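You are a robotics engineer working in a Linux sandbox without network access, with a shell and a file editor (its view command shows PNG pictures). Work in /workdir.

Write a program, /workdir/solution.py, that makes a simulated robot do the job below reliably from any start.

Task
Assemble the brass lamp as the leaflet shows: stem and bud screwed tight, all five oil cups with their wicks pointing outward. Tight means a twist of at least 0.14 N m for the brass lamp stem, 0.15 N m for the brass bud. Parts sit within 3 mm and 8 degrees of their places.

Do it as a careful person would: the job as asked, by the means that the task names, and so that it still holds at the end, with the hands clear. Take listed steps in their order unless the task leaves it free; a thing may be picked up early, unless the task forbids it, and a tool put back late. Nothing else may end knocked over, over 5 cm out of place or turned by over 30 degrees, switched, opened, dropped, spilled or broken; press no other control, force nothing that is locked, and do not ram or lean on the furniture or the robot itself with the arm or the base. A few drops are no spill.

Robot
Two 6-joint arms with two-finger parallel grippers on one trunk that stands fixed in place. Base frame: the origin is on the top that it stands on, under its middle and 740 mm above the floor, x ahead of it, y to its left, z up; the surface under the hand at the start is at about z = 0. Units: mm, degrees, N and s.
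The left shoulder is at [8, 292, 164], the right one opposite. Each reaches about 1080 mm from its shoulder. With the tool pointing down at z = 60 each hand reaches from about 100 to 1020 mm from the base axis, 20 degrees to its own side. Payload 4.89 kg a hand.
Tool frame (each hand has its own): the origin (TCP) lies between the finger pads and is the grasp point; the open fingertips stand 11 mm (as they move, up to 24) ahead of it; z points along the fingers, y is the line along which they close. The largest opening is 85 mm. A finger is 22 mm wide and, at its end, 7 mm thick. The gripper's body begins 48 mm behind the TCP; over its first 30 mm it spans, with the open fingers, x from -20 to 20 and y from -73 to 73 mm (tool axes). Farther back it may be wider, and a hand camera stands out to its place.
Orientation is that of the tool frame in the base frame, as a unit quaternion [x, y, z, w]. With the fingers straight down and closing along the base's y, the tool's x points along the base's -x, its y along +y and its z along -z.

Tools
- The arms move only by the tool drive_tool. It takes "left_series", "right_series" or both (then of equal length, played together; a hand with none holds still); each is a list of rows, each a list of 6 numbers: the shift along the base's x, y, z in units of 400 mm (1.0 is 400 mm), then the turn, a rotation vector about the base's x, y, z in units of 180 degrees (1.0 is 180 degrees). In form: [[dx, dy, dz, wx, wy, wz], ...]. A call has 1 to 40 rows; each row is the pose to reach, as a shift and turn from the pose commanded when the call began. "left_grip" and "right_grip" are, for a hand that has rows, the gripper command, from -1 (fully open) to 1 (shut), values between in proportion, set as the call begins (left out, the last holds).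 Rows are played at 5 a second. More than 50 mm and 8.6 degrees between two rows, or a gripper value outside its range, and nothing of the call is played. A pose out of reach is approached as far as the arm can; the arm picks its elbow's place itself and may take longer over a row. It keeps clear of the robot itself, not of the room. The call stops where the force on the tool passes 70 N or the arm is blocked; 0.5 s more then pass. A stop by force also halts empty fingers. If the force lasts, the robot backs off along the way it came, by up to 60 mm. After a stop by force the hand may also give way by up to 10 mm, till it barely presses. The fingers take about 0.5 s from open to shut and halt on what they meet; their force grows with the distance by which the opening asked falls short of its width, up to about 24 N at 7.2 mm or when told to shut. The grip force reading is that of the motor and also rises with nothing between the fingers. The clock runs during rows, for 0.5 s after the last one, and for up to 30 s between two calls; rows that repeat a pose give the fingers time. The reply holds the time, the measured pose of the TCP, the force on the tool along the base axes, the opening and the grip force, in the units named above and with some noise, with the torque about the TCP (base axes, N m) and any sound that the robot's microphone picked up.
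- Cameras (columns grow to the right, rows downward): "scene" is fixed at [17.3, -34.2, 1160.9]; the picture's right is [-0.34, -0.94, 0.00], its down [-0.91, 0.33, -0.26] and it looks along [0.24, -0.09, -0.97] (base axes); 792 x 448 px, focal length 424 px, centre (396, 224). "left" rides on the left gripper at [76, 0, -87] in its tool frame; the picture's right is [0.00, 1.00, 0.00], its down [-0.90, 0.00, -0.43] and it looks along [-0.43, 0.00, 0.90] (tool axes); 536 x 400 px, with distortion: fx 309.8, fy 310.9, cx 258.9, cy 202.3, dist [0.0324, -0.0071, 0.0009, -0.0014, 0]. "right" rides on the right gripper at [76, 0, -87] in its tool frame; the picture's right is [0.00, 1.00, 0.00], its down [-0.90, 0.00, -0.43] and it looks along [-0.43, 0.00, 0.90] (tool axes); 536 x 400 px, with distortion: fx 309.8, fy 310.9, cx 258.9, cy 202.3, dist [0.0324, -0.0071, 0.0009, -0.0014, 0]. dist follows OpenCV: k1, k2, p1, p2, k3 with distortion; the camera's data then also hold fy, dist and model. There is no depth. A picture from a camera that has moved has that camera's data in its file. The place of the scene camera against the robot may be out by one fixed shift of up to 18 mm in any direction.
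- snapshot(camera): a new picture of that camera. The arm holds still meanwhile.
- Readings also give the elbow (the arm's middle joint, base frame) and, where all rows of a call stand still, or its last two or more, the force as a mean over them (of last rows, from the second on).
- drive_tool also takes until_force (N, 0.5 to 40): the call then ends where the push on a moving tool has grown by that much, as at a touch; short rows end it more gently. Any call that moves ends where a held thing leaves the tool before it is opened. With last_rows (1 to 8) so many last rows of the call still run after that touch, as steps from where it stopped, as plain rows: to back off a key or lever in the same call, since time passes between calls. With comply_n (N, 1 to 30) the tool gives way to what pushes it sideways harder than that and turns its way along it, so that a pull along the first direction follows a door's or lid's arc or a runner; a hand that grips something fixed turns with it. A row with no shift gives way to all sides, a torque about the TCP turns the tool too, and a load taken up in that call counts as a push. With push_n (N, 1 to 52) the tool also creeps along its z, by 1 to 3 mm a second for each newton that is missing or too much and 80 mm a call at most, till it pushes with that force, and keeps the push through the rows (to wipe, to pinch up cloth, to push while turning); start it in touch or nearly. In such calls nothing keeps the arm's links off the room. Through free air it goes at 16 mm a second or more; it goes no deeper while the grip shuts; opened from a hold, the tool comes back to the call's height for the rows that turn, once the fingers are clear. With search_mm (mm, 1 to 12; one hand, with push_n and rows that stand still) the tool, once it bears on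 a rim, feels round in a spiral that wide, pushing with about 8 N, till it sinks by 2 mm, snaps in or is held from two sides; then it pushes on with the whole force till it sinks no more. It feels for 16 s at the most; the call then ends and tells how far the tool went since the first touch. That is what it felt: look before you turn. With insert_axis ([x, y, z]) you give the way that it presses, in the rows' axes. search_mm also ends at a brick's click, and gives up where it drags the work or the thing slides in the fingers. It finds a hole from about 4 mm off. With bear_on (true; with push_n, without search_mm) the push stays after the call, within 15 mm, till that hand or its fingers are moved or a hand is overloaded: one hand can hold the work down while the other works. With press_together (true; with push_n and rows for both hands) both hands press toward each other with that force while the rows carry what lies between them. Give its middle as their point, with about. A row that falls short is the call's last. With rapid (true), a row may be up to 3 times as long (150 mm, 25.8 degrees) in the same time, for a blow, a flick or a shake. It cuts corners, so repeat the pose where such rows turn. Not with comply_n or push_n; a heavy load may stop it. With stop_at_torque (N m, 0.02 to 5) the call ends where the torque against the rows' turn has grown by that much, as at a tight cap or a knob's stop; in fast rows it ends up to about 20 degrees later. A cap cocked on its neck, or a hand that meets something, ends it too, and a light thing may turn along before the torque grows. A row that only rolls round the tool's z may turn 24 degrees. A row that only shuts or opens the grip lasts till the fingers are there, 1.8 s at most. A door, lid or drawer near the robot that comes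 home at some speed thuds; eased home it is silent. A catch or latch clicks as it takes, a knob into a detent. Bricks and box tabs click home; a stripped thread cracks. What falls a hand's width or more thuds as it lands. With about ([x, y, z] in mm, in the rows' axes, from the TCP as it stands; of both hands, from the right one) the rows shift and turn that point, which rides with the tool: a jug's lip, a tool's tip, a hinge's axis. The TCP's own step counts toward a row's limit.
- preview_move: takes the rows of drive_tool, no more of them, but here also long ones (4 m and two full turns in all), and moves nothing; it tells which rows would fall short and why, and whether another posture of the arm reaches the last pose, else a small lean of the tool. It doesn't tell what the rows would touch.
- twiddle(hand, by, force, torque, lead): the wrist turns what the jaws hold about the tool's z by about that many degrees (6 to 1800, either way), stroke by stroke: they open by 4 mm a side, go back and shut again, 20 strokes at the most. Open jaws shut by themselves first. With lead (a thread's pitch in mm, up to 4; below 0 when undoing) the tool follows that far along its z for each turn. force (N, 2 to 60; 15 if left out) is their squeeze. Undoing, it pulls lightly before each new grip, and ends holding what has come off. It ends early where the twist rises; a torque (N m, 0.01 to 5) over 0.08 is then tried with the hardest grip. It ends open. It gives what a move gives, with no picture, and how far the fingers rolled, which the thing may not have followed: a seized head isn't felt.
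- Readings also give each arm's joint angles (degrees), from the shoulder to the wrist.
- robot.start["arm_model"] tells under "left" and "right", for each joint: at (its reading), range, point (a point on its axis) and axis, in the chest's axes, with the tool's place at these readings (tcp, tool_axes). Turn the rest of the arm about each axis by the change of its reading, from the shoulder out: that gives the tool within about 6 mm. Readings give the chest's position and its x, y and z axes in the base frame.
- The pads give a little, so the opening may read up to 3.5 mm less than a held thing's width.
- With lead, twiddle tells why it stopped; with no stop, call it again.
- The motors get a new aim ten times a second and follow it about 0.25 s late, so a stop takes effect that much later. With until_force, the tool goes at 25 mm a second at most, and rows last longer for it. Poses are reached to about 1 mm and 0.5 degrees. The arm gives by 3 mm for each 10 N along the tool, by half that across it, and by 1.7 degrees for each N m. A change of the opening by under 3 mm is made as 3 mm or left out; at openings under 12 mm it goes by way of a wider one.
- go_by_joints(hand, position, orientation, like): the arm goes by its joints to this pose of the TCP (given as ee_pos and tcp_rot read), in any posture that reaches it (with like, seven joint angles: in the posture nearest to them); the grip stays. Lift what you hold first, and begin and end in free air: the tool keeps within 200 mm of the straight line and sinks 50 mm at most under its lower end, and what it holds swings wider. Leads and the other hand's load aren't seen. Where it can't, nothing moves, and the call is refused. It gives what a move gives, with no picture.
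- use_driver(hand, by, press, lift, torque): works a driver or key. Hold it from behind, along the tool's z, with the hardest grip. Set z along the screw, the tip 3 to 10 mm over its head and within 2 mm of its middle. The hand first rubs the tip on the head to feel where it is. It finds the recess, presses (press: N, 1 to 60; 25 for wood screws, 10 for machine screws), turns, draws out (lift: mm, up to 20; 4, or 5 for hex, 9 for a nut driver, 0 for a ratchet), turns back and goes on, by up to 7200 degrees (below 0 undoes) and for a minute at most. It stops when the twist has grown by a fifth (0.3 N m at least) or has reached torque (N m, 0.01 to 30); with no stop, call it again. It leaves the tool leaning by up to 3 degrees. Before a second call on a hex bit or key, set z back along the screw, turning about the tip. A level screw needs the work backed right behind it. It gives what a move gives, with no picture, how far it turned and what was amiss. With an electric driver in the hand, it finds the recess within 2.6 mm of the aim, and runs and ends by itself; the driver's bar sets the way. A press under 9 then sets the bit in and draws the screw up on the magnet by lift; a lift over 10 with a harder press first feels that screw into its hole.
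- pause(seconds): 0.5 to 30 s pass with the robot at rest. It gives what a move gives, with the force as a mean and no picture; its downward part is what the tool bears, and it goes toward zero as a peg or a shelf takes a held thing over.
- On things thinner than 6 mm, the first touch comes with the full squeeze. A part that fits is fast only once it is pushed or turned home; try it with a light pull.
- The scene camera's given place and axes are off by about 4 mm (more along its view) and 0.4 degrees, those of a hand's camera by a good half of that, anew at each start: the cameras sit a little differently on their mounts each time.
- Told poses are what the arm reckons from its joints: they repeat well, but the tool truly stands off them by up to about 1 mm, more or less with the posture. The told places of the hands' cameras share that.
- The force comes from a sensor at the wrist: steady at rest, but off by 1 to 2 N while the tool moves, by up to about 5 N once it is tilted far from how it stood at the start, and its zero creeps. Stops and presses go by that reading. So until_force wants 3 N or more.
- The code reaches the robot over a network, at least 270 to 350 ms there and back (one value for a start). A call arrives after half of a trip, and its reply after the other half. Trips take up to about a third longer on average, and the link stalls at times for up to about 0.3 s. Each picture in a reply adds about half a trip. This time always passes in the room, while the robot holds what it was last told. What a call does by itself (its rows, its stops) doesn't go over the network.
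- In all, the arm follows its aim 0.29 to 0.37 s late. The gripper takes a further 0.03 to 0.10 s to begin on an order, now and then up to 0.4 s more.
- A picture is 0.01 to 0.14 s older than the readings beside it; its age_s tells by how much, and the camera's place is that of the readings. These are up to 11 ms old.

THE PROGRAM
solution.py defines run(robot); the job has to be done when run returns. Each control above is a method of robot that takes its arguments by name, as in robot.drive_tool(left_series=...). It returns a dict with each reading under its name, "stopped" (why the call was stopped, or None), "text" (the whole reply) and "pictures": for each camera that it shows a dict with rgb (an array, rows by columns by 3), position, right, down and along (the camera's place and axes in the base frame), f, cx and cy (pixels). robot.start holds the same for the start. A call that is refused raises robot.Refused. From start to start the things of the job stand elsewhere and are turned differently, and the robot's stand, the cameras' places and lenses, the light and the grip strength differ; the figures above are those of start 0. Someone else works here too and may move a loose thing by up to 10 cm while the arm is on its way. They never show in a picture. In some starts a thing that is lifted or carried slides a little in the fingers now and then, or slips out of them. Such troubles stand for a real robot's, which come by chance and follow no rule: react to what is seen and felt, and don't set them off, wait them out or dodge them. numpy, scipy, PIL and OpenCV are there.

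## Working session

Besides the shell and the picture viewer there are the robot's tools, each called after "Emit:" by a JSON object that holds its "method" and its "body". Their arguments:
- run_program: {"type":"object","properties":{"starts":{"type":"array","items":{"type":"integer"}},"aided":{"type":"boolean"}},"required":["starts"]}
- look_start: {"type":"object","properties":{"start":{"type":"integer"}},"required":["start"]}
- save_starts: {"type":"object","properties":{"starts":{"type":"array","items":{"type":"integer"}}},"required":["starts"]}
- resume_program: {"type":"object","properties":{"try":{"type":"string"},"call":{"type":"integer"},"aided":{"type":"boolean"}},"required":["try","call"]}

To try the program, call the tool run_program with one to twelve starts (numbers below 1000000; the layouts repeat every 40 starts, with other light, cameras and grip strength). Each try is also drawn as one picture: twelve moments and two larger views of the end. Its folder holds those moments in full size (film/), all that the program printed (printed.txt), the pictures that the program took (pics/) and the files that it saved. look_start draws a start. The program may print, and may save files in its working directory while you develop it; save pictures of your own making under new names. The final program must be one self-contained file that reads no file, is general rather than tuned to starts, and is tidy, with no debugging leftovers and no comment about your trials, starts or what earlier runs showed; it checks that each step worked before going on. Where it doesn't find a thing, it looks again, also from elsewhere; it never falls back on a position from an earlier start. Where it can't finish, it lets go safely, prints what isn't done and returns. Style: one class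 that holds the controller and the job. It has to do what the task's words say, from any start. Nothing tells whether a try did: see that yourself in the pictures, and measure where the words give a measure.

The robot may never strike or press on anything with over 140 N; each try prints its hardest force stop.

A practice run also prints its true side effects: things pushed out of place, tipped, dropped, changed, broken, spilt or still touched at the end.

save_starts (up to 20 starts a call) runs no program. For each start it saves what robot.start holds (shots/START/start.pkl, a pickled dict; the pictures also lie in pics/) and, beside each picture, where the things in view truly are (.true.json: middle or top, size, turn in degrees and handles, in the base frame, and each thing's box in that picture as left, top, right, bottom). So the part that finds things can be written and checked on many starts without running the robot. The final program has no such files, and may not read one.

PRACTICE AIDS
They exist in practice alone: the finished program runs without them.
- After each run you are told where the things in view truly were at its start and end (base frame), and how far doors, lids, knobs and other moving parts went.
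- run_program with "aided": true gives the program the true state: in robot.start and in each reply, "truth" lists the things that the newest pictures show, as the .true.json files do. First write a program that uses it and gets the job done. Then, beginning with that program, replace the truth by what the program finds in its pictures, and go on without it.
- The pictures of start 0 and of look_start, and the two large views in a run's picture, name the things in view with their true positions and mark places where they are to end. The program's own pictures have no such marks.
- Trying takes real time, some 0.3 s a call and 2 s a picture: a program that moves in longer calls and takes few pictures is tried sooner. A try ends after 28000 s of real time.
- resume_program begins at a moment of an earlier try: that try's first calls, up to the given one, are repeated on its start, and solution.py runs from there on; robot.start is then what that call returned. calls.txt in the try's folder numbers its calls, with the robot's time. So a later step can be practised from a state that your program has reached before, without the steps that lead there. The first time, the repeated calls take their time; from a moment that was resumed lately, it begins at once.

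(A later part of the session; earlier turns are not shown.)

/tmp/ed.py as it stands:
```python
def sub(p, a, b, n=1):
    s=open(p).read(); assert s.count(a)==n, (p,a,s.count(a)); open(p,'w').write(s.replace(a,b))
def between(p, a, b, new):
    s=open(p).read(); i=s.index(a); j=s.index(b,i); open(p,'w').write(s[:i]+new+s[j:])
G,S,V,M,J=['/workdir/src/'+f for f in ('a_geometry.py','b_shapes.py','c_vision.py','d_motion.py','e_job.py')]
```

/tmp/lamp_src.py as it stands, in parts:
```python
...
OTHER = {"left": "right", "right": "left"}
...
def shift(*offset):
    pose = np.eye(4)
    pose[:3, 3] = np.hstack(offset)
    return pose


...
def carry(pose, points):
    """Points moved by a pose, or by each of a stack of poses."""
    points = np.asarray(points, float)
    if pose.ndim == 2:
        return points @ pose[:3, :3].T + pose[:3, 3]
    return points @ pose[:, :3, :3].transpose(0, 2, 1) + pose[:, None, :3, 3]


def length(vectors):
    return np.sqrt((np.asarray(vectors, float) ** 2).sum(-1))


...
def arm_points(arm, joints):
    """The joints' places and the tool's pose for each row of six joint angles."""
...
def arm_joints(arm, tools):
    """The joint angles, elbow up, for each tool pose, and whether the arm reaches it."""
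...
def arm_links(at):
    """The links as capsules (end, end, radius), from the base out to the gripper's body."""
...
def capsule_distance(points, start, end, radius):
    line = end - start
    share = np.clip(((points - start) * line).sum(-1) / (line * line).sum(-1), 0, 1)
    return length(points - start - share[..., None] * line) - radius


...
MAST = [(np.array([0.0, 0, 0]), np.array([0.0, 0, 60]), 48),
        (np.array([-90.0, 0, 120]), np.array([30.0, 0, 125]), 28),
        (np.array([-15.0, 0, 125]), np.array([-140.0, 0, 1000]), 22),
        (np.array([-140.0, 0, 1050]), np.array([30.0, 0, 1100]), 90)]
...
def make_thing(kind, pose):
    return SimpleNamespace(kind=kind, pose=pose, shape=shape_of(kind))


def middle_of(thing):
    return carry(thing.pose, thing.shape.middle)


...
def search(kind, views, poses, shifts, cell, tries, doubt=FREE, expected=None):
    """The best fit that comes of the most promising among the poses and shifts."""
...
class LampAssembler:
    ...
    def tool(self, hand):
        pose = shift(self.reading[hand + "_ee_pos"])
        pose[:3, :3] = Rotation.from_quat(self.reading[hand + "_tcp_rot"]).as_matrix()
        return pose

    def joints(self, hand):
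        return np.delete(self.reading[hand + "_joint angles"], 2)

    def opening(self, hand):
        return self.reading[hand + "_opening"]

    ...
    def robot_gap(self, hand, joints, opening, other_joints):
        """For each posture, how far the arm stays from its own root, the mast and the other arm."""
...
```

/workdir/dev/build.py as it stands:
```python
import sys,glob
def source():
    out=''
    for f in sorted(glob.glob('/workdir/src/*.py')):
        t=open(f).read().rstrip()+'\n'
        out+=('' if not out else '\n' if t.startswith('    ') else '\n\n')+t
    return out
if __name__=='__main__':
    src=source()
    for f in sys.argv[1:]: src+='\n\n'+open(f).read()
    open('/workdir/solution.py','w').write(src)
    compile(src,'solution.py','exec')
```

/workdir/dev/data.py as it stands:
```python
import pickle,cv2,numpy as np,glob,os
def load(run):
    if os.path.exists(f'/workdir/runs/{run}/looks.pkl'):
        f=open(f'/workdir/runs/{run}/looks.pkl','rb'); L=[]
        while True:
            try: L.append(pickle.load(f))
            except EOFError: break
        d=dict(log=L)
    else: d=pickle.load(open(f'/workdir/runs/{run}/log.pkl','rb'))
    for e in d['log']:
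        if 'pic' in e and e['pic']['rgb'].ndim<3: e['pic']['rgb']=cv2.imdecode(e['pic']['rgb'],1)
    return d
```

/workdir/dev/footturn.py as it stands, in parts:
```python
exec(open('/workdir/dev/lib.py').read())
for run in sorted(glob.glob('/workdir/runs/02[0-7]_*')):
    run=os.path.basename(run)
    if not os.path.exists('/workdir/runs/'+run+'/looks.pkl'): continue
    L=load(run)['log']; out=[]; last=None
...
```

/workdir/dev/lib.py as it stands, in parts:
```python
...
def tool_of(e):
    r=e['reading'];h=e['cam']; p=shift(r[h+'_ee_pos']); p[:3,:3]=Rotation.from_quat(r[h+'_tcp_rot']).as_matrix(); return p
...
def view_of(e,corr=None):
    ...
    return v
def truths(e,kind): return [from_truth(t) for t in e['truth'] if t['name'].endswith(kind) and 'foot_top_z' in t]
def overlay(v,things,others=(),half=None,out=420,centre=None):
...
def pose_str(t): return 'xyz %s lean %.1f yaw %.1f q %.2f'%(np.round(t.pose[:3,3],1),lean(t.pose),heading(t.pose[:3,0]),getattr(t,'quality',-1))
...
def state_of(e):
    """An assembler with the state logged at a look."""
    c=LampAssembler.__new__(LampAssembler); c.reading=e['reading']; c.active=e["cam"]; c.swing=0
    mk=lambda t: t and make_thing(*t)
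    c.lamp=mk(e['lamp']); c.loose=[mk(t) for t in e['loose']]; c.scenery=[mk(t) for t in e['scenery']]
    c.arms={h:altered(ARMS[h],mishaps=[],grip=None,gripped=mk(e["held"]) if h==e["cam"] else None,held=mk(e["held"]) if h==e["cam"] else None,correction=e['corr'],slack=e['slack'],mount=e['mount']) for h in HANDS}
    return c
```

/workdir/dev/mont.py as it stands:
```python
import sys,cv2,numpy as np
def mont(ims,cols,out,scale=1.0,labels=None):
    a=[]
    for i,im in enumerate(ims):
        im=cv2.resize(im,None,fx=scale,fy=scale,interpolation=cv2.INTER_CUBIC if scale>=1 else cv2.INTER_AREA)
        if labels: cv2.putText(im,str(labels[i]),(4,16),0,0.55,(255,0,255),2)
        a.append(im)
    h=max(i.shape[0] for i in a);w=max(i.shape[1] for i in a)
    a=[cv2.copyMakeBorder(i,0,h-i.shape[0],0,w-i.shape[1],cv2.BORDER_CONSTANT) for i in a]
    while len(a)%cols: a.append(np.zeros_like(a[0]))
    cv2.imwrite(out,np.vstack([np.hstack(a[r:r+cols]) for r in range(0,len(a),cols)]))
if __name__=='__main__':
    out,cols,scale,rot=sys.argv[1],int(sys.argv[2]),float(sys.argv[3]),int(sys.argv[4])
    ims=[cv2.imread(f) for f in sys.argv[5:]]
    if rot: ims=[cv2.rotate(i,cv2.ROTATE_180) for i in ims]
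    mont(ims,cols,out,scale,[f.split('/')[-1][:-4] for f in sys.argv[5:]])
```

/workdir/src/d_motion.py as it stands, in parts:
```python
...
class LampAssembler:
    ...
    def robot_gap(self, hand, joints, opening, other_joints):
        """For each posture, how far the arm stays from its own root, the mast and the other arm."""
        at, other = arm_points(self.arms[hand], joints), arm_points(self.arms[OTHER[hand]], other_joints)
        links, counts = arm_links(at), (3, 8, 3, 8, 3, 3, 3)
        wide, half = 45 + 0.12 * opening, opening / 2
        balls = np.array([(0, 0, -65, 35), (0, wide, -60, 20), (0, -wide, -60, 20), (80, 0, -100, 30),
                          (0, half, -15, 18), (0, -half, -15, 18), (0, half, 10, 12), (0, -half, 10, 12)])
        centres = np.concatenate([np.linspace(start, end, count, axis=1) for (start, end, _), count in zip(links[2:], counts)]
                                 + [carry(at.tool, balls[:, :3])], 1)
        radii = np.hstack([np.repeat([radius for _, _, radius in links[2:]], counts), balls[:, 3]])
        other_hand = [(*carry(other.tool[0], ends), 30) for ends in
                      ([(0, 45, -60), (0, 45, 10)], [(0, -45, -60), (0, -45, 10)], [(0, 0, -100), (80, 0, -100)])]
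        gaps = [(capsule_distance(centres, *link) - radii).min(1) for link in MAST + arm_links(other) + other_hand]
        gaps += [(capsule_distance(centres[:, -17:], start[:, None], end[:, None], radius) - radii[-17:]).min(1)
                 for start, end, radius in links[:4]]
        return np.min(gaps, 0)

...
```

View /workdir/runs/030_start69/film.png

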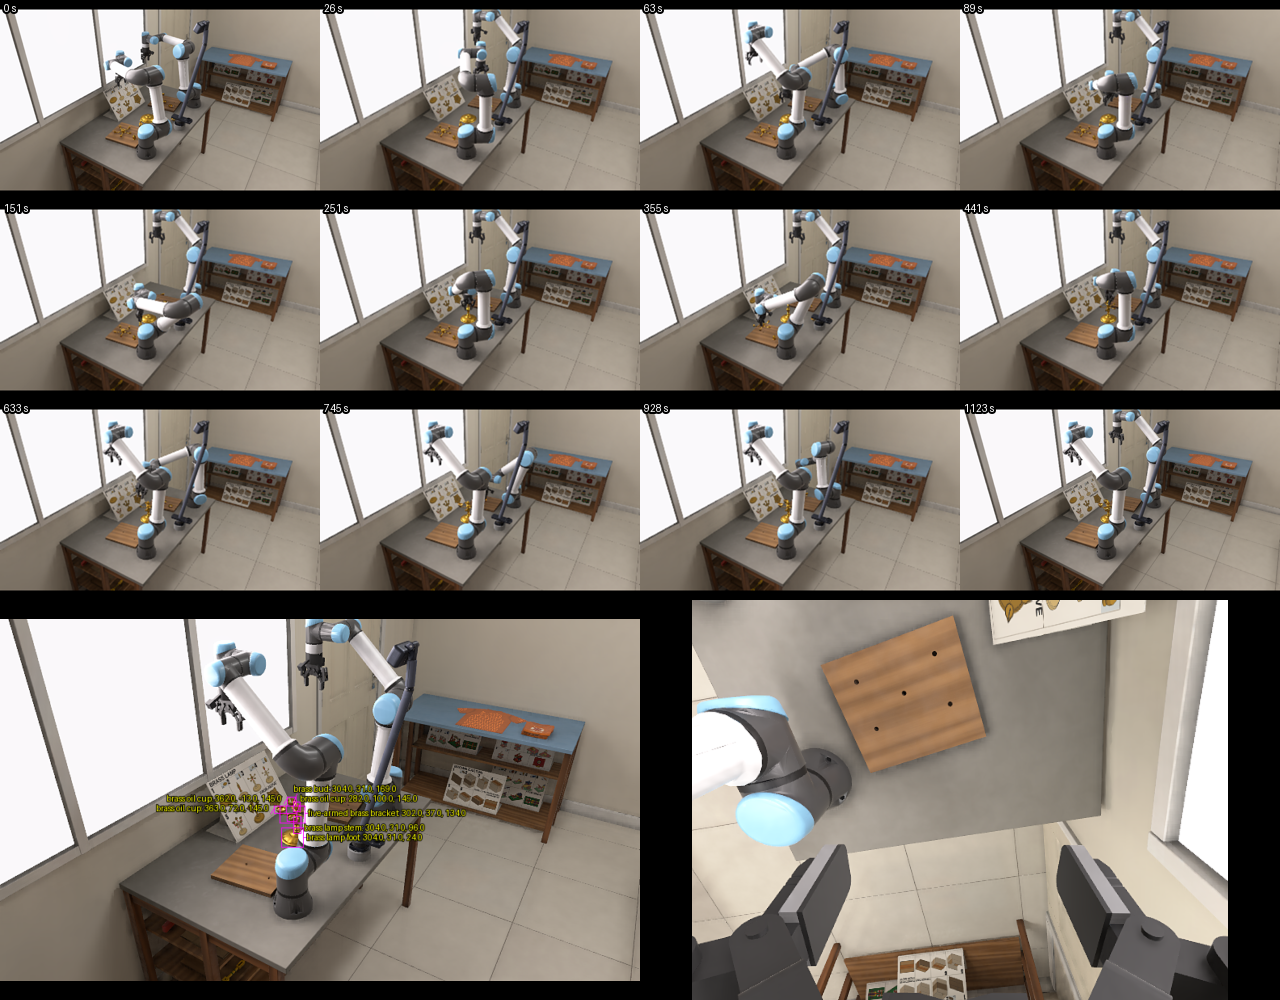

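```bash
cd /workdir; python3 dev/brief.py 030_start63 880 1340 | cut -c1-190; echo;  python3 dev/brief.py 030_start66 920 1340 | cut -c1-190; echo; python3 dev/brief.py 030_start69 850 1110 | cut -c1-190; awk '$1>=925 && $1<=1020' runs/030_start63/trace.txt | cut -c1-170 | head -60
```

```text
890 insert = True  touch 178.0 178.1 168.2
901 examine = cup[300.5 11.6 129.9] L0.0 Y-107.5 <err [0.1 -0.7 -0.1] 0>
901 misfit: socket 4 aside 0.8 above -0.5 turned 0.5
914 examine = cup[441.7 -303. 1.8] L47.6 Y-23.6 <truth [456.0, -305.0, 9.0] tilt 47>
914 plan: plan(right sw0 cost 11 pitch -30 w42 op58 lamp_seats)
1016 insert = False  touch 174.1 174.2 174.4 174.3 174.2 174.2 ..18
1096 insert = False  touch 174.3 174.3 174.5 174.4 174.1 174.4 ..18
1172 insert = False  touch 174.1 174.1 174.4 174.3 174.3 174.2 ..17
1175 put_on_lamp = False
1197 examine = cup[170.6 25.8 -0.2] L0.1 Y91.4 <err [-0.5 -0.7 -0.2] -1>
1197 plan: plan(right sw0 cost 6 pitch 0 w42 op58 lamp_seats)
1235 insert = True  touch 163.2
1247 examine = cup[374.8 116.9 129.9] L0.0 Y36.3 <err [-0.6 -0.4 -0.1] -1>
1247 misfit: socket 1 aside 0.7 above 0.2 turned 0.4
1266 examine = cup[271.7 -329.6 2.3] L47.3 Y62.1 <truth [271.0, -337.0, 15.0] tilt 47>
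1266 plan: plan(left sw0 cost 36 pitch 45 w42 op58 lamp_seats)
1322 insert = True  touch 177.7 177.2 176.3 167.6
1338 examine = cup[300.4 143.3 129.6] L0.0 Y108.9 <err [0.9 0.5 -0.4] -0>
1338 misfit: socket 2 aside 0.4 above 0.3 turned 1.0
1338 > inspect

920 examine = cup[264.5 -88. 130.2] L0.0 Y-106.3 <err [1.2 0.7 0.2] -0>
920 misfit: socket 3 aside 0.5 above 0.0 turned 3.0
940 examine = cup[169.2 -343.1 1.4] L47.4 Y-19.9 <truth [161.0, -343.0, 15.0] tilt 47>
940 plan: None
940 plan: plan(right sw0 cost 163 pitch 90 w42 op51 table_seats)
940 > push cup[169.2 -343.1 1.4] L47.4 Y-19.9 <truth [161.0, -343.0, 15.0] tilt 47>
940 plan: push(left sw0 cost 116 move [0. 58. 0.])
940 plan: push(left sw0 cost 92 move [-15. 56. 0.])
940 plan: None
940 plan: None
940 plan: None
940 plan: None
940 plan: None
940 plan: None
969 > look_about [141.8 -286.4 12.8]
986 look_about = None
986 push = True
1003 examine = cup[152.8 -301.7 1.4] L47.3 Y-28.5 <truth [144.0, -300.0, 15.0] tilt 47>
1003 plan: None
1003 plan: plan(left sw1 cost 84 pitch 45 w42 op51 table_seats)
1029 play (left, [17]) = False | [133.5, -292.2, 39.9] F [-0.7, -1.1, 0.7] op 51.2
1031 reach_for = False
1031 pick = False
1066 examine = cup[151.8 -302.1 1.2] L47.3 Y-28.2 <truth [144.0, -300.0, 15.0] tilt 47>
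1066 plan: None
1066 plan: plan(left sw0 cost 111 pitch -75 w42 op51 table_seats)
1092 play (left, [16]) = False | [152.4, -299.1, 57.0] F [-2.3, -0.1, -0.2] op 51.2
1094 reach_for = False
1094 pick = False
1112 examine = cup[152.3 -302.2 1.2] L47.5 Y-28.6 <truth [144.0, -300.0, 15.0] tilt 47>
1112 plan: None
1112 plan: plan(left sw1 cost 114 pitch 75 w42 op51 table_seats)
1128 play (left, [17]) = False | [144.0, -298.2, 36.9] F [-1.8, -1.1, -0.4] op 51.2
1130 reach_for = False
1130 pick = False
1164 examine = cup[152.1 -302.1 1.1] L47.4 Y-28.1 <truth [144.0, -300.0, 15.0] tilt 47>
1164 plan: None
1164 plan: plan(left sw0 cost 141 pitch 105 w42 op51 table_seats)
1233 examine = cup[410.3 -118.3 1.4] L47.2 Y-91.5 <truth [408.0, -110.0, 15.0] tilt 47>  touch 28.8
1233 plan: plan(right sw0 cost 40 pitch -45 w42 op58 lamp_seats)
1294 insert = True  touch 178.4 179.2 168.5
1306 examine = cup[217.8 -22.4 130. ] L0.0 Y178.2 <err [0.3 0.6 0. ] -1>
1306 misfit: socket 2 aside 0.5 above 0.5 turned 1.0
1306 > inspect
1323 inspect = None
1323 choose_seat: None

852 examine = cup[235.6 31.3 129.6] L0.0 Y179.1 <err [0.1 -0.6 -0.4] 0>
852 misfit: socket 2 aside 0.3 above -0.3 turned 0.3
865 examine = cup[407.1 -400.5 1.9] L47.3 Y41.6 <truth [419.0, -404.0, 11.0] tilt 47>
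865 plan: None
865 plan: None
865 > push cup[407.1 -400.5 1.9] L47.3 Y41.6 <truth [419.0, -404.0, 11.0] tilt 47>
865 plan: push(right sw0 cost 30 move [-37.5 -37.5 0. ])
865 plan: None
865 plan: None
865 plan: None
865 plan: None
865 plan: None
865 plan: None
865 plan: None
895 > look_about [379. -446.2 13.3]
912 look_about = None
912 push = True
923 examine = cup[378.7 -429.7 1.7] L47.5 Y42.8 <truth [390.0, -433.0, 11.0] tilt 47>
923 plan: plan(right sw0 cost 33 pitch -15 w51 op66 lamp_seats)
940 play (right, [11]) = False | [424.0, -458.4, 73.7] F [-0.9, 2.1, -1.4] op 7.0 e tool; the commanded pose is now the measured o
948 pick = False  touch 55.4
957 examine = None
957 > look_about [399.9 -446.1 29.3]
971 look_about = None
982 examine = cup[441.6 -427.1 1.8] L47.3 Y147.6 <truth [436.0, -414.0, 9.0] tilt 47>
982 plan: plan(right sw0 cost 26 pitch -30 w42 op58 lamp_seats)
1000 play (right, [10]) = False | [436.4, -395.9, 61.4] F [0.4, -1.3, 0.8] op 0.0 e tool; the commanded pose is now the measured o
1000 pick = False
1008 examine = None
1008 > look_about [438.3 -406.2 30.9]
1027 look_about = None
1039 examine = cup[437.9 -427.8 2.2] L47.4 Y156.3 <truth [434.0, -415.0, 10.0] tilt 47>
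1039 plan: plan(right sw0 cost 33 pitch -15 w42 op58 lamp_seats)
1077 insert = True  touch 167.5
1088 examine = cup[283.9 95. 129.9] L0.0 Y106.6 <err [0.6 -0.7 -0.1] -0>
1088 misfit: socket 1 aside 0.5 above 0.0 turned 0.2
1088 > inspect
1110 inspect = None
1110 choose_seat: None
 926  102    reach_for = True
 928  102    set_jaws (right, 0) = None | [464.2, -306.2, 30.2] F [-0.5, 0.3, 0.0] op 41.3 
 932  102   pick = True
 932  102   look #79 right pose[ 477.6 -308.5   78.1] tilt 18
 932  102   > track_held right, view
 932  102    fit = cup[29.7 -0.6 21.7] lean 116.5 yaw -149.3 q 0.46 e 86 <err [-222.8  -77.6 -108.3] 32>
 932  102   track_held = True
 932  102   > put_on_lamp right
 932  102    choose_seat () = pose[375.5 115.8 130.2] tilt 180
 937  102    look #80 right pose[371.2 111.5 246.8] tilt 30
 937  102    > track_held right, view
 937  102     fit = cup[28.7  0.3 21.6] lean 116.2 yaw -149.5 q 0.22 e 15 <err [-223.8  -76.6 -108.4] 31>
 937  102     track () = cup[26.7 -0.2 25.5] lean 119.4 yaw -153.0 q 0.54 e 109 <err [-225.8  -77.1 -104.5] 28>
 937  102    track_held = True
 937  103    track () = lamp7[320.6  76.5   0.2] lean 0.0 yaw -35.8 q 0.41 e 165 <err [ 0.6 -0.5  0.2]>
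 937  103    sight_seat () = pose[369.6 109.7 166. ] tilt 27
 944  103    look #81 right pose[369.6 109.5 190.4] tilt 27
 944  103    > track_held right, view
 944  103     fit = cup[27.3 -0.3 25. ] lean 118.3 yaw -152.3 q 0.55 e 114 <err [-225.2  -77.2 -105. ] 29>
 944  103    track_held = True
 944  104    track () = lamp7[320.3  76.8   0.3] lean 0.1 yaw -35.8 q 0.41 e 306 <err [ 0.3 -0.2  0.3]>
 944  104    sight_seat () = pose[369.5 110.2 166.1] tilt 27
 944  104    > insert right, pose[369.5 110.2 166.1] tilt 27
 949  104     play (right, [14]) = False | [369.6, 110.3, 174.1] F [0.6, -0.3, 1.0] op 40.8 es on the row's line, as far along as the tool got
 953  104     play (right, [11]) = False | [369.5, 110.3, 174.2] F [0.4, 0.0, 1.1] op 40.8 es on the row's line, as far along as the tool got
 957  104     play (right, [12]) = False | [370.7, 110.0, 174.4] F [0.8, -0.3, 0.6] op 40.8 es on the row's line, as far along as the tool got
 961  104     play (right, [12]) = False | [368.1, 110.8, 174.3] F [0.7, -0.9, 1.2] op 40.8 es on the row's line, as far along as the tool got
 965  104     play (right, [11]) = False | [370.1, 111.2, 174.2] F [0.8, -0.3, 1.1] op 40.8 es on the row's line, as far along as the tool got
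 969  104     play (right, [12]) = False | [368.9, 108.5, 174.2] F [0.8, -0.5, 1.1] op 40.8 es on the row's line, as far along as the tool got
 973  104     play (right, [12]) = False | [369.1, 111.9, 174.3] F [0.4, -0.8, 1.3] op 40.8 es on the row's line, as far along as the tool got
 976  104     play (right, [12]) = False | [370.4, 109.2, 174.4] F [0.7, -0.1, 0.8] op 40.8 es on the row's line, as far along as the tool got
 980  104     play (right, [11]) = False | [371.3, 111.5, 174.4] F [0.8, -0.3, 1.2] op 40.8 es on the row's line, as far along as the tool got
 984  104     play (right, [11]) = False | [370.5, 112.0, 174.4] F [1.0, -0.5, 0.8] op 40.8 es on the row's line, as far along as the tool got
 988  104     play (right, [12]) = False | [368.6, 112.7, 174.1] F [1.3, -0.5, 1.3] op 40.8 es on the row's line, as far along as the tool got
 992  104     play (right, [12]) = False | [369.2, 112.0, 174.4] F [1.5, -0.4, 1.5] op 40.8 es on the row's line, as far along as the tool got
 996  104     play (right, [12]) = False | [367.2, 111.6, 174.2] F [0.7, -0.3, 0.7] op 40.8 es on the row's line, as far along as the tool got
1000  104     play (right, [12]) = False | [367.3, 109.8, 174.3] F [0.8, -0.3, 0.9] op 40.8 es on the row's line, as far along as the tool got
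1004  104     play (right, [11]) = False | [367.8, 108.4, 174.6] F [0.6, -0.2, 1.0] op 40.8 es on the row's line, as far along as the tool got
1008  104     play (right, [12]) = False | [369.1, 107.8, 174.3] F [0.8, -0.4, 0.9] op 40.8 es on the row's line, as far along as the tool got
1012  104     play (right, [12]) = False | [371.6, 108.6, 174.4] F [0.7, -0.5, 0.9] op 40.8 es on the row's line, as far along as the tool got
1016  104     play (right, [12]) = False | [372.0, 109.8, 174.2] F [1.5, 0.0, 1.5] op 40.8 es on the row's line, as far along as the tool got
1016  104    insert = False
1018  104    choose_seat () = pose[375.3 117.  130.2] tilt 180
1020  104    look #82 right pose[369.2 110.  246.6] tilt 27
1020  104    > track_held right, view
1020  104     fit = cup[27.3 -0.4 24.9] lean 118.2 yaw -152.5 q 0.54 e 112 <err [-225.2  -77.3 -105.1] 29>
1020  104    track_held = True
1020  104    track () = lamp7[320.3  76.6   0.2] lean 0.1 yaw -35.7 q 0.44 e 239 <err [ 0.3 -0.4  0.2]>
1020  104    sight_seat () = pose[369.5 110.  166. ] tilt 27
```

```bash
cd /workdir; cat > /tmp/a5.py <<'E'
exec(open('/workdir/dev/lib.py').read())
run=sys.argv[1]; L=load(run)['log']; ims=[]
for i in eval(sys.argv[2]):
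    e=L[i]; v=view_of(e,e['corr']); h=make_thing(e['held'][0],v.tool@e['held'][1])
    tr=min([t for t in e['truth'] if t['name'].endswith(h.kind)],key=lambda t:length(np.subtract(t['centre'],middle_of(h))),default=None)
    print(i,round(e['reading']['time']),pose_str(h),'mid',carry(h.pose,np.array([4.5,0,15.])),'| true',tr and (tr['centre'],tr['tilt'],tr['yaw'],tr.get('foot_top_z'),tr['size']))
    ims.append(overlay(v,[h],out=500,half=42))
while len(ims)%3: ims.append(ims[0]*0)
cv2.imwrite('/tmp/a.png',np.vstack([np.hstack(ims[k:k+3]) for k in range(0,len(ims),3)]))
E
python3 /tmp/a5.py 030_start63 "range(79,85)"
```

```text
79 932 xyz [ 454.9 -306.    49. ] lean 47.5 yaw -22.2 q -1.00 mid [ 468.81 -308.2    55.89] | true ([469.0, -308.0, 56.0], 47, 77.0, [25.0, 88.0], [42.0, 51.0, 29.0])
80 937 xyz [375.4 116.  210.6] lean 0.2 yaw 36.0 q -1.00 mid [378.99 118.64 225.6 ] | true ([379.0, 119.0, 228.0], 2, 128.0, [213.0, 244.0], [42.0, 51.0, 29.0])
81 944 xyz [375.3 116.8 154.7] lean 0.4 yaw 36.3 q -1.00 mid [378.99 119.35 169.66] | true ([377.0, 117.0, 171.0], 1, 128.0, [156.0, 186.0], [42.0, 51.0, 29.0])
82 1020 xyz [375.1 116.8 210.7] lean 0.3 yaw 36.2 q -1.00 mid [378.69 119.52 225.66] | true ([376.0, 117.0, 228.0], 1, 128.0, [213.0, 243.0], [42.0, 51.0, 29.0])
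83 1026 xyz [375.2 117.2 153.6] lean 0.1 yaw 36.3 q -1.00 mid [378.8  119.89 168.58] | true ([377.0, 117.0, 170.0], 1, 128.0, [155.0, 185.0], [42.0, 51.0, 29.0])
84 1100 xyz [374.4 116.7 210.5] lean 0.5 yaw 36.2 q -1.00 mid [378.12 119.37 225.44] | true ([376.0, 117.0, 227.0], 2, 128.0, [212.0, 243.0], [42.0, 51.0, 29.0])
```

View /tmp/a.png

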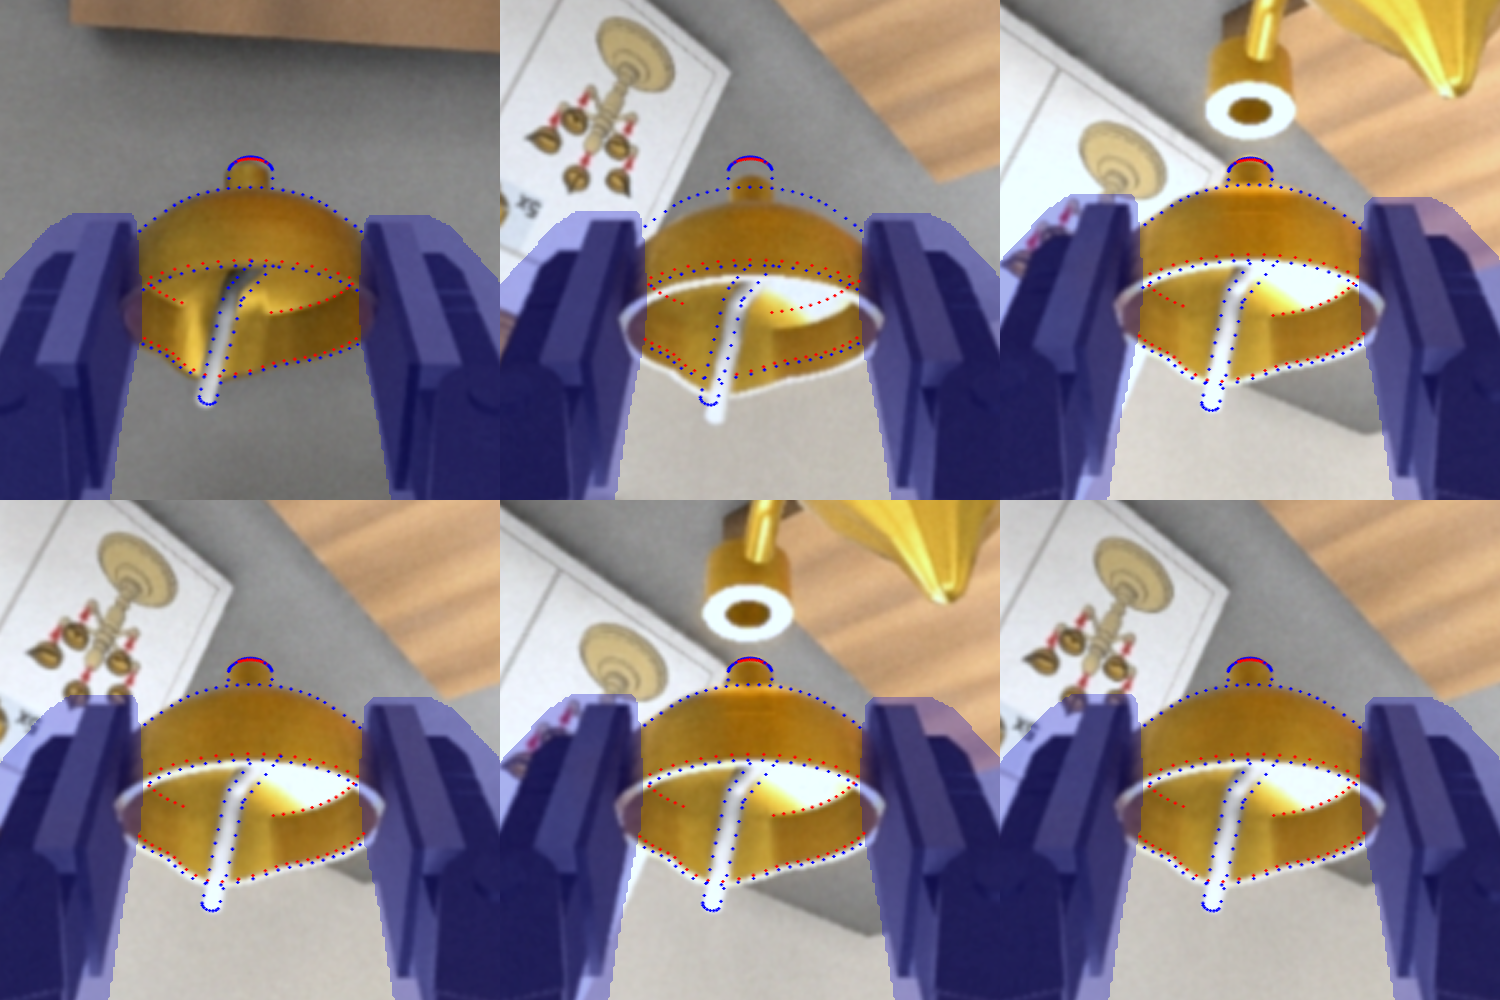

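```bash
cd /workdir; cat > /tmp/a6.py <<'E'
exec(open('/workdir/dev/lib.py').read())
L=load('030_start66')['log']
for i,e in enumerate(L):
    if 1003<e['reading']['time']<1200 and e['tag']=='reach_for':
        c=state_of(e); T=tool_of(e); h=e['cam']
        print(i,round(e['reading']['time']),h,T[:3,3],'z',T[:3,2],'other',c.joints(OTHER[h]))
        way=np.array([T@shift(0,0,d) for d in range(0,71,10)])
        j=arm_joints(c.arms[h],way)[0]
        print('   z',way[:,2,3].round(),'\n   robot',c.robot_gap(h,j,51,c.joints(OTHER[h])).round(),'\n   joints',j[-2].round())
E
python3 /tmp/a6.py;  awk '$1>=1003 && $1<=1190' runs/030_start66/trace.txt | grep -E "look #|fit =|play|set_jaws" | cut -c1-170 | head -40; awk '$1>=925 && $1<=1002' runs/030_start69/trace.txt | grep -E "fit =|play|set_jaws" | cut -c1-220
```

```text
84 1022 left [ 132.6 -278.8   93.9] z [ 0.02 -0.24 -0.97] other [ 60.1  -5.   52.1  47.1  90.2 100. ]
   z [94. 84. 74. 65. 55. 45. 36. 26.] 
   robot [48. 46. 44. 42. 41. 39. 37. 35.] 
   joints [ 72.  37.  95. 145.  87.  73.]
87 1086 left [ 169.  -300.3   86.7] z [-0.47  0.03 -0.88] other [-0.1 -5.2 52.2 47.2 90.  99.9]
   z [87. 78. 69. 60. 51. 43. 34. 25.] 
   robot [45. 42. 40. 38. 37. 34. 32. 31.] 
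   joints [  65.   45.   74.  105.   66. -129.]
90 1122 left [ 167.2 -300.8   82.6] z [-0.46  0.03 -0.89] other [ 60.   -5.   51.9  46.9  90.  100. ]
   z [83. 74. 65. 56. 47. 38. 29. 20.] 
   robot [56. 51. 46. 42. 39. 36. 33. 30.] 
   joints [ 65.  45.  75. 106.  66.  52.]
93 1184 left [ 198.1 -306.1   60. ] z [-0.84  0.11 -0.53] other [ 0.  -5.  51.9 47.  90.  99.8]
   z [60. 55. 49. 44. 39. 33. 28. 23.] 
   robot [70. 63. 57. 51. 46. 41. 36. 32.] 
   joints [59. 58. 56. 70. 48. 30.]
1003  116    look #83 left pose[ 179.8 -300.3   91. ] tilt 40
1022  120     look #84 left pose[ 133.1 -278.5   93.4] tilt 14
1022  120     fit = cup[ 152.3 -301.3    1.4] lean 47.3 yaw -28.7 q 0.55 e 179 <truth [144.0, -300.0, 15.0] tilt 47>
1029  120     play (left, [17]) = False | [133.5, -292.2, 39.9] F [-0.7, -1.1, 0.7] op 51.2 
1050  120    look #85 left pose[ 177.1 -287.9   89.3] tilt 40
1066  121    look #86 left pose[ 142.8 -300.1   98.9] tilt 14
1086  125     look #87 left pose[ 170.2 -302.3   86.4] tilt 28
1086  125     fit = cup[ 152.1 -302.     1.3] lean 47.8 yaw -28.7 q 0.44 e 48 <truth [144.0, -300.0, 15.0] tilt 47>
1092  125     play (left, [16]) = False | [152.4, -299.1, 57.0] F [-2.3, -0.1, -0.2] op 51.2 
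1096  125    look #88 left pose[ 178.  -302.    89.6] tilt 40
1112  125    look #89 left pose[ 141.5 -300.6   98.3] tilt 14
1122  129     look #90 left pose[ 168.  -301.2   82.5] tilt 27
1122  129     fit = cup[ 152.7 -302.     1.1] lean 47.1 yaw -28.9 q 0.39 e 96 <truth [144.0, -300.0, 15.0] tilt 47>
1128  129     play (left, [17]) = False | [144.0, -298.2, 36.9] F [-1.8, -1.1, -0.4] op 51.2 
1148  130    look #91 left pose[ 176.6 -289.5   89.7] tilt 40
1164  130    look #92 left pose[ 142.  -299.9   97.9] tilt 14
1184  134     look #93 left pose[ 199.1 -306.4   59.8] tilt 58
1184  134     fit = cup[ 152.5 -302.     0.7] lean 47.0 yaw -28.7 q 0.47 e 88 <truth [144.0, -300.0, 15.0] tilt 47>
 928  115     fit = cup[ 378.7 -429.5    1.8] lean 48.1 yaw 42.9 q 0.43 e 121 <truth [390.0, -433.0, 11.0] tilt 47>
 936  115    set_jaws (right, 0) = None | [404.5, -444.0, 31.7] F [-0.6, 2.4, -1.0] op 50.7 
 940  115    play (right, [11]) = False | [424.0, -458.4, 73.7] F [-0.9, 2.1, -1.4] op 7.0 e tool; the commanded pose is now the measured one
 943  115    play (right, [26]) = False | [415.2, -452.4, 55.4] F [-0.3, 2.2, -0.8] op 0.0 es on the row's line, as far along as the tool got
 945  115    set_jaws (right, 66) = None | [415.3, -452.6, 55.7] F [-0.6, 2.5, -1.3] op 65.5 
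 989  121     fit = cup[ 441.5 -427.1    1.5] lean 47.9 yaw 149.0 q 0.36 e 77 <truth [436.0, -414.0, 9.0] tilt 47>
 997  121    set_jaws (right, 0) = None | [437.2, -404.2, 30.3] F [0.2, -1.4, 1.6] op 41.7 
1000  121    play (right, [10]) = False | [436.4, -395.9, 61.4] F [0.4, -1.3, 0.8] op 0.0 e tool; the commanded pose is now the measured one
```

```bash
cd /workdir; cat > /tmp/a7.py <<'E'
exec(open('/workdir/dev/lib.py').read())
import re
def pairs(c,hand,T,opening):
    joints=arm_joints(c.arms[hand],T[None])[0]; oj=c.joints(OTHER[hand])
    at, other = arm_points(c.arms[hand], joints), arm_points(c.arms[OTHER[hand]], oj)
    links, counts = arm_links(at), (3, 8, 3, 8, 3, 3, 3)
    wide, half = 45 + 0.12 * opening, opening / 2
    balls = np.array([(0, 0, -65, 35), (0, wide, -60, 20), (0, -wide, -60, 20), (80, 0, -100, 30),(0, half, -15, 18), (0, -half, -15, 18), (0, half, 10, 12), (0, -half, 10, 12)])
    centres = np.concatenate([np.linspace(start, end, count, axis=1) for (start, end, _), count in zip(links[2:], counts)]+ [carry(at.tool, balls[:, :3])], 1)
    radii = np.hstack([np.repeat([radius for _, _, radius in links[2:]], counts), balls[:, 3]])
    names=list(np.repeat(['sh','upper','elb','fore','w1','w2','w3'],counts))+['body','side+','side-','cam','f+','f-','tip+','tip-']
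    out=[]
    for n,link in zip(['mast%d'%k for k in range(4)]+['o%d'%k for k in range(9)]+['own%d'%k for k in range(4)],MAST+arm_links(other)+links[:4]):
        g=(capsule_distance(centres,*link)-radii)[0]
        if n.startswith('own'): g[:-17]=999
        for k in np.argsort(g)[:2]: out.append((round(g[k]),n,str(names[k])))
    return sorted(out)[:4],joints[0].round()
for run in sorted(glob.glob('/workdir/runs/0[23][0-9]_*')):
    run=os.path.basename(run)
    if not os.path.exists('/workdir/runs/'+run+'/looks.pkl'): continue
    lines=open('/workdir/runs/'+run+'/trace.txt').read().split('\n'); L=None
    for n,l in enumerate(lines):
        m=re.search(r'play \((\w+), \[\d+\]\) = False \| (\[.*?\]) F \[.*?\] op ([\d.]+) $',l)
        m2=re.search(r'set_jaws \((\w+), 0\) = None \| (\[.*?\]) F',l)
        prev=[x for x in lines[max(n-4,0):n] if 'look #' in x]
        if (m or m2) and prev and any('fit =' in x for x in lines[n-3:n]):
            L=L or load(run)['log']; e=L[int(re.search(r'#(\d+)',prev[-1]).group(1))]
            if e['tag']!='reach_for': continue
            c=state_of(e); T=tool_of(e); T[:3,3]=eval((m or m2).group(2)); p,j=pairs(c,e['cam'],T,c.opening(e['cam']))
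            if m or p[0][0]<46: print('SHORT' if m else 'ok   ',run,l[:5],e['cam'],T[:3,3],p,j)
E
python3 /tmp/a7.py | cut -c1-250
```

```text
ok    020_start22  848  right [ 182.5 -478.9   31.4] [(36, 'own0', 'tip+'), (48, 'own0', 'f+'), (55, 'own1', 'tip+'), (55, 'own2', 'cam')] [-45.  -5. 149. 105. 111. -35.]
ok    020_start24  875  left [ 174.9 -353.9   41.5] [(39, 'o0', 'tip+'), (41, 'o0', 'f+'), (41, 'o2', 'w3'), (49, 'o2', 'body')] [ 67.  48.  69. 114.  75. -99.]
ok    020_start28  848  right [ 162.8 -521.7   34.1] [(41, 'own0', 'tip+'), (50, 'own0', 'f+'), (53, 'own2', 'side+'), (59, 'own1', 'tip+')] [-70. -16. 153. 110. 108. -59.]
ok    020_start8 2219  right [ 153.7 -342.6   29.2] [(28, 'own0', 'tip-'), (32, 'own2', 'cam'), (35, 'own0', 'tip+'), (47, 'own1', 'tip-')] [ 14.  -2. 149. 102. 110.  -5.]
ok    022_start17  208  left [ 166.2 -333.6   33.6] [(43, 'o2', 'side-'), (46, 'o0', 'tip+'), (46, 'o0', 'tip-'), (46, 'o2', 'w3')] [ 63.  42.  88. 141.  62. -69.]
ok    022_start17  360  left [ 113.2 -279.3   35.8] [(37, 'o0', 'tip-'), (40, 'o0', 'f-'), (40, 'o1', 'side-'), (53, 'o1', 'f-')] [ 68.  36.  94. 134.  70.  56.]
ok    022_start20  172  left [ 180.6 -361.5   46.6] [(45, 'o0', 'tip+'), (45, 'o0', 'tip-'), (45, 'o2', 'w3'), (52, 'o2', 'body')] [ 67.  48.  66. 112.  75. -99.]
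ok    022_start8  246  right [ 139.6 -284.    33.1] [(44, 'own0', 'tip+'), (49, 'own0', 'f+'), (49, 'own3', 'w2'), (57, 'own1', 'w1')] [ 51. -15. 156. 121. 117. -79.]
ok    023_start17 1135  right [ 134.5 -290.7   31.4] [(40, 'own0', 'tip+'), (44, 'own0', 'f+'), (55, 'own3', 'w2'), (56, 'own1', 'cam')] [ 64.  -7. 155. 120. 126. -38.]
ok    023_start2  751  right [ 279.3 -295.2   47. ] [(44, 'own2', 'cam'), (45, 'own3', 'w2'), (52, 'own1', 'w1'), (53, 'own2', 'w2')] [ -3. -25. 157. 132.  90.  -3.]
ok    023_start20  936  left [ 177.7 -349.5   34.8] [(45, 'o2', 'w3'), (49, 'o0', 'tip+'), (49, 'o0', 'tip-'), (55, 'mast2', 'elb')] [ 67.  48.  69. 115.  75. -99.]
ok    023_start20  994  left [ 158.9 -309.7   34. ] [(38, 'o2', 'side-'), (39, 'o2', 'w3'), (49, 'o3', 'w3'), (50, 'o3', 'side-')] [ 62.  39.  94. 143.  62. -70.]
ok    023_start38  730  right [106.4 -41.3  31.5] [(42, 'mast1', 'w3'), (43, 'mast0', 'f+'), (43, 'mast0', 'tip+'), (44, 'mast1', 'body')] [ 52.   0. 146. 149.  75. -82.]
ok    023_start38  872  left [ 159.4 -290.5   34.4] [(44, 'o1', 'cam'), (52, 'o2', 'cam'), (53, 'o0', 'f-'), (53, 'o0', 'tip-')] [64. 48. 68. 95. 69. 62.]
SHORT 023_start7 1042  left [  38.6 -288.2   38.3] [(44, 'o0', 'side+'), (45, 'o0', 'tip+'), (45, 'o1', 'side+'), (55, 'o2', 'w3')] [ 72.  36. 102. 152.  64. -60.]
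SHORT 023_start7 1044  left [  58.4 -262.8   79.2] [(72, 'o0', 'tip+'), (72, 'o0', 'tip-'), (74, 'o2', 'body'), (76, 'o1', 'side+')] [ 69.  29. 105. 147.  63. -62.]
ok    027_start44  868  left [ 110.6 -299.    32.9] [(43, 'o0', 'tip-'), (44, 'o0', 'f-'), (53, 'o1', 'body'), (55, 'o1', 'w3')] [ 72.  37.  94. 143.  82. -33.]
ok    027_start45 1109  left [163.2  27.9  26.4] [(44, 'mast1', 'w3'), (53, 'mast1', 'w3'), (62, 'mast0', 'side+'), (65, 'mast0', 'w3')] [  62.    9.  145.  167.  100. -142.]
ok    029_start54  768  left [133.9 -13.6  28.5] [(41, 'mast0', 'side-'), (43, 'mast1', 'side-'), (45, 'mast0', 'f-'), (60, 'mast1', 'w3')] [ 46.  10. 147. 169.  62. -68.]
ok    029_start54  995  right [  75.6 -267.8   31.5] [(45, 'own2', 'cam'), (47, 'own0', 'tip+'), (47, 'own1', 'cam'), (47, 'own3', 'w2')] [ 69. -19. 157. 119. 113. -48.]
SHORT 030_start66 1029  left [ 133.5 -292.2   39.9] [(38, 'o1', 'side-'), (39, 'o0', 'tip-'), (40, 'o0', 'f-'), (40, 'o2', 'cam')] [ 72.  36.  95. 144.  87.  73.]
SHORT 030_start66 1092  left [ 152.4 -299.1   57. ] [(37, 'o2', 'body'), (38, 'o2', 'w3'), (42, 'o0', 'tip+'), (48, 'o0', 'f+')] [  64.   44.   72.  102.   66. -129.]
SHORT 030_start66 1128  left [ 144.  -298.2   36.9] [(37, 'o0', 'tip-'), (39, 'o0', 'f-'), (44, 'o1', 'side-'), (52, 'o1', 'f-')] [ 65.  45.  74. 105.  66.  51.]
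ok    030_start66 1192  left [ 148.5 -299.6   26.8] [(37, 'o0', 'tip-'), (42, 'o2', 'cam'), (43, 'o0', 'f-'), (53, 'o3', 'cam')] [59. 58. 56. 70. 48. 30.]
ok    030_start69  624  right [ 95.  -59.2  31.6] [(43, 'mast0', 'tip+'), (44, 'mast0', 'f+'), (44, 'mast1', 'w3'), (46, 'mast1', 'body')] [ 52.  -3. 150. 151.  75. -76.]
```

```bash
cd /workdir; python3 - <<'E'
exec(open('/tmp/ed.py').read())
sub(M,'''        other_hand = [(*carry(other.tool[0], ends), 30) for ends in
                      ([(0, 45, -60), (0, 45, 10)], [(0, -45, -60), (0, -45, 10)], [(0, 0, -100), (80, 0, -100)])]
        gaps = [(capsule_distance(centres, *link) - radii).min(1) for link in MAST + arm_links(other) + other_hand]
''','''        other_arm = [(start, end, radius + 7) for start, end, radius in arm_links(other)]
        other_hand = [(*carry(other.tool[0], ends), 30) for ends in
                      ([(0, 45, -60), (0, 45, 10)], [(0, -45, -60), (0, -45, 10)], [(0, 0, -100), (80, 0, -100)])]
        gaps = [(capsule_distance(centres, *link) - radii).min(1) for link in MAST + other_arm + other_hand]
''')
E
python3 dev/build.py dev/trace.py
```

```text
(no output)
```

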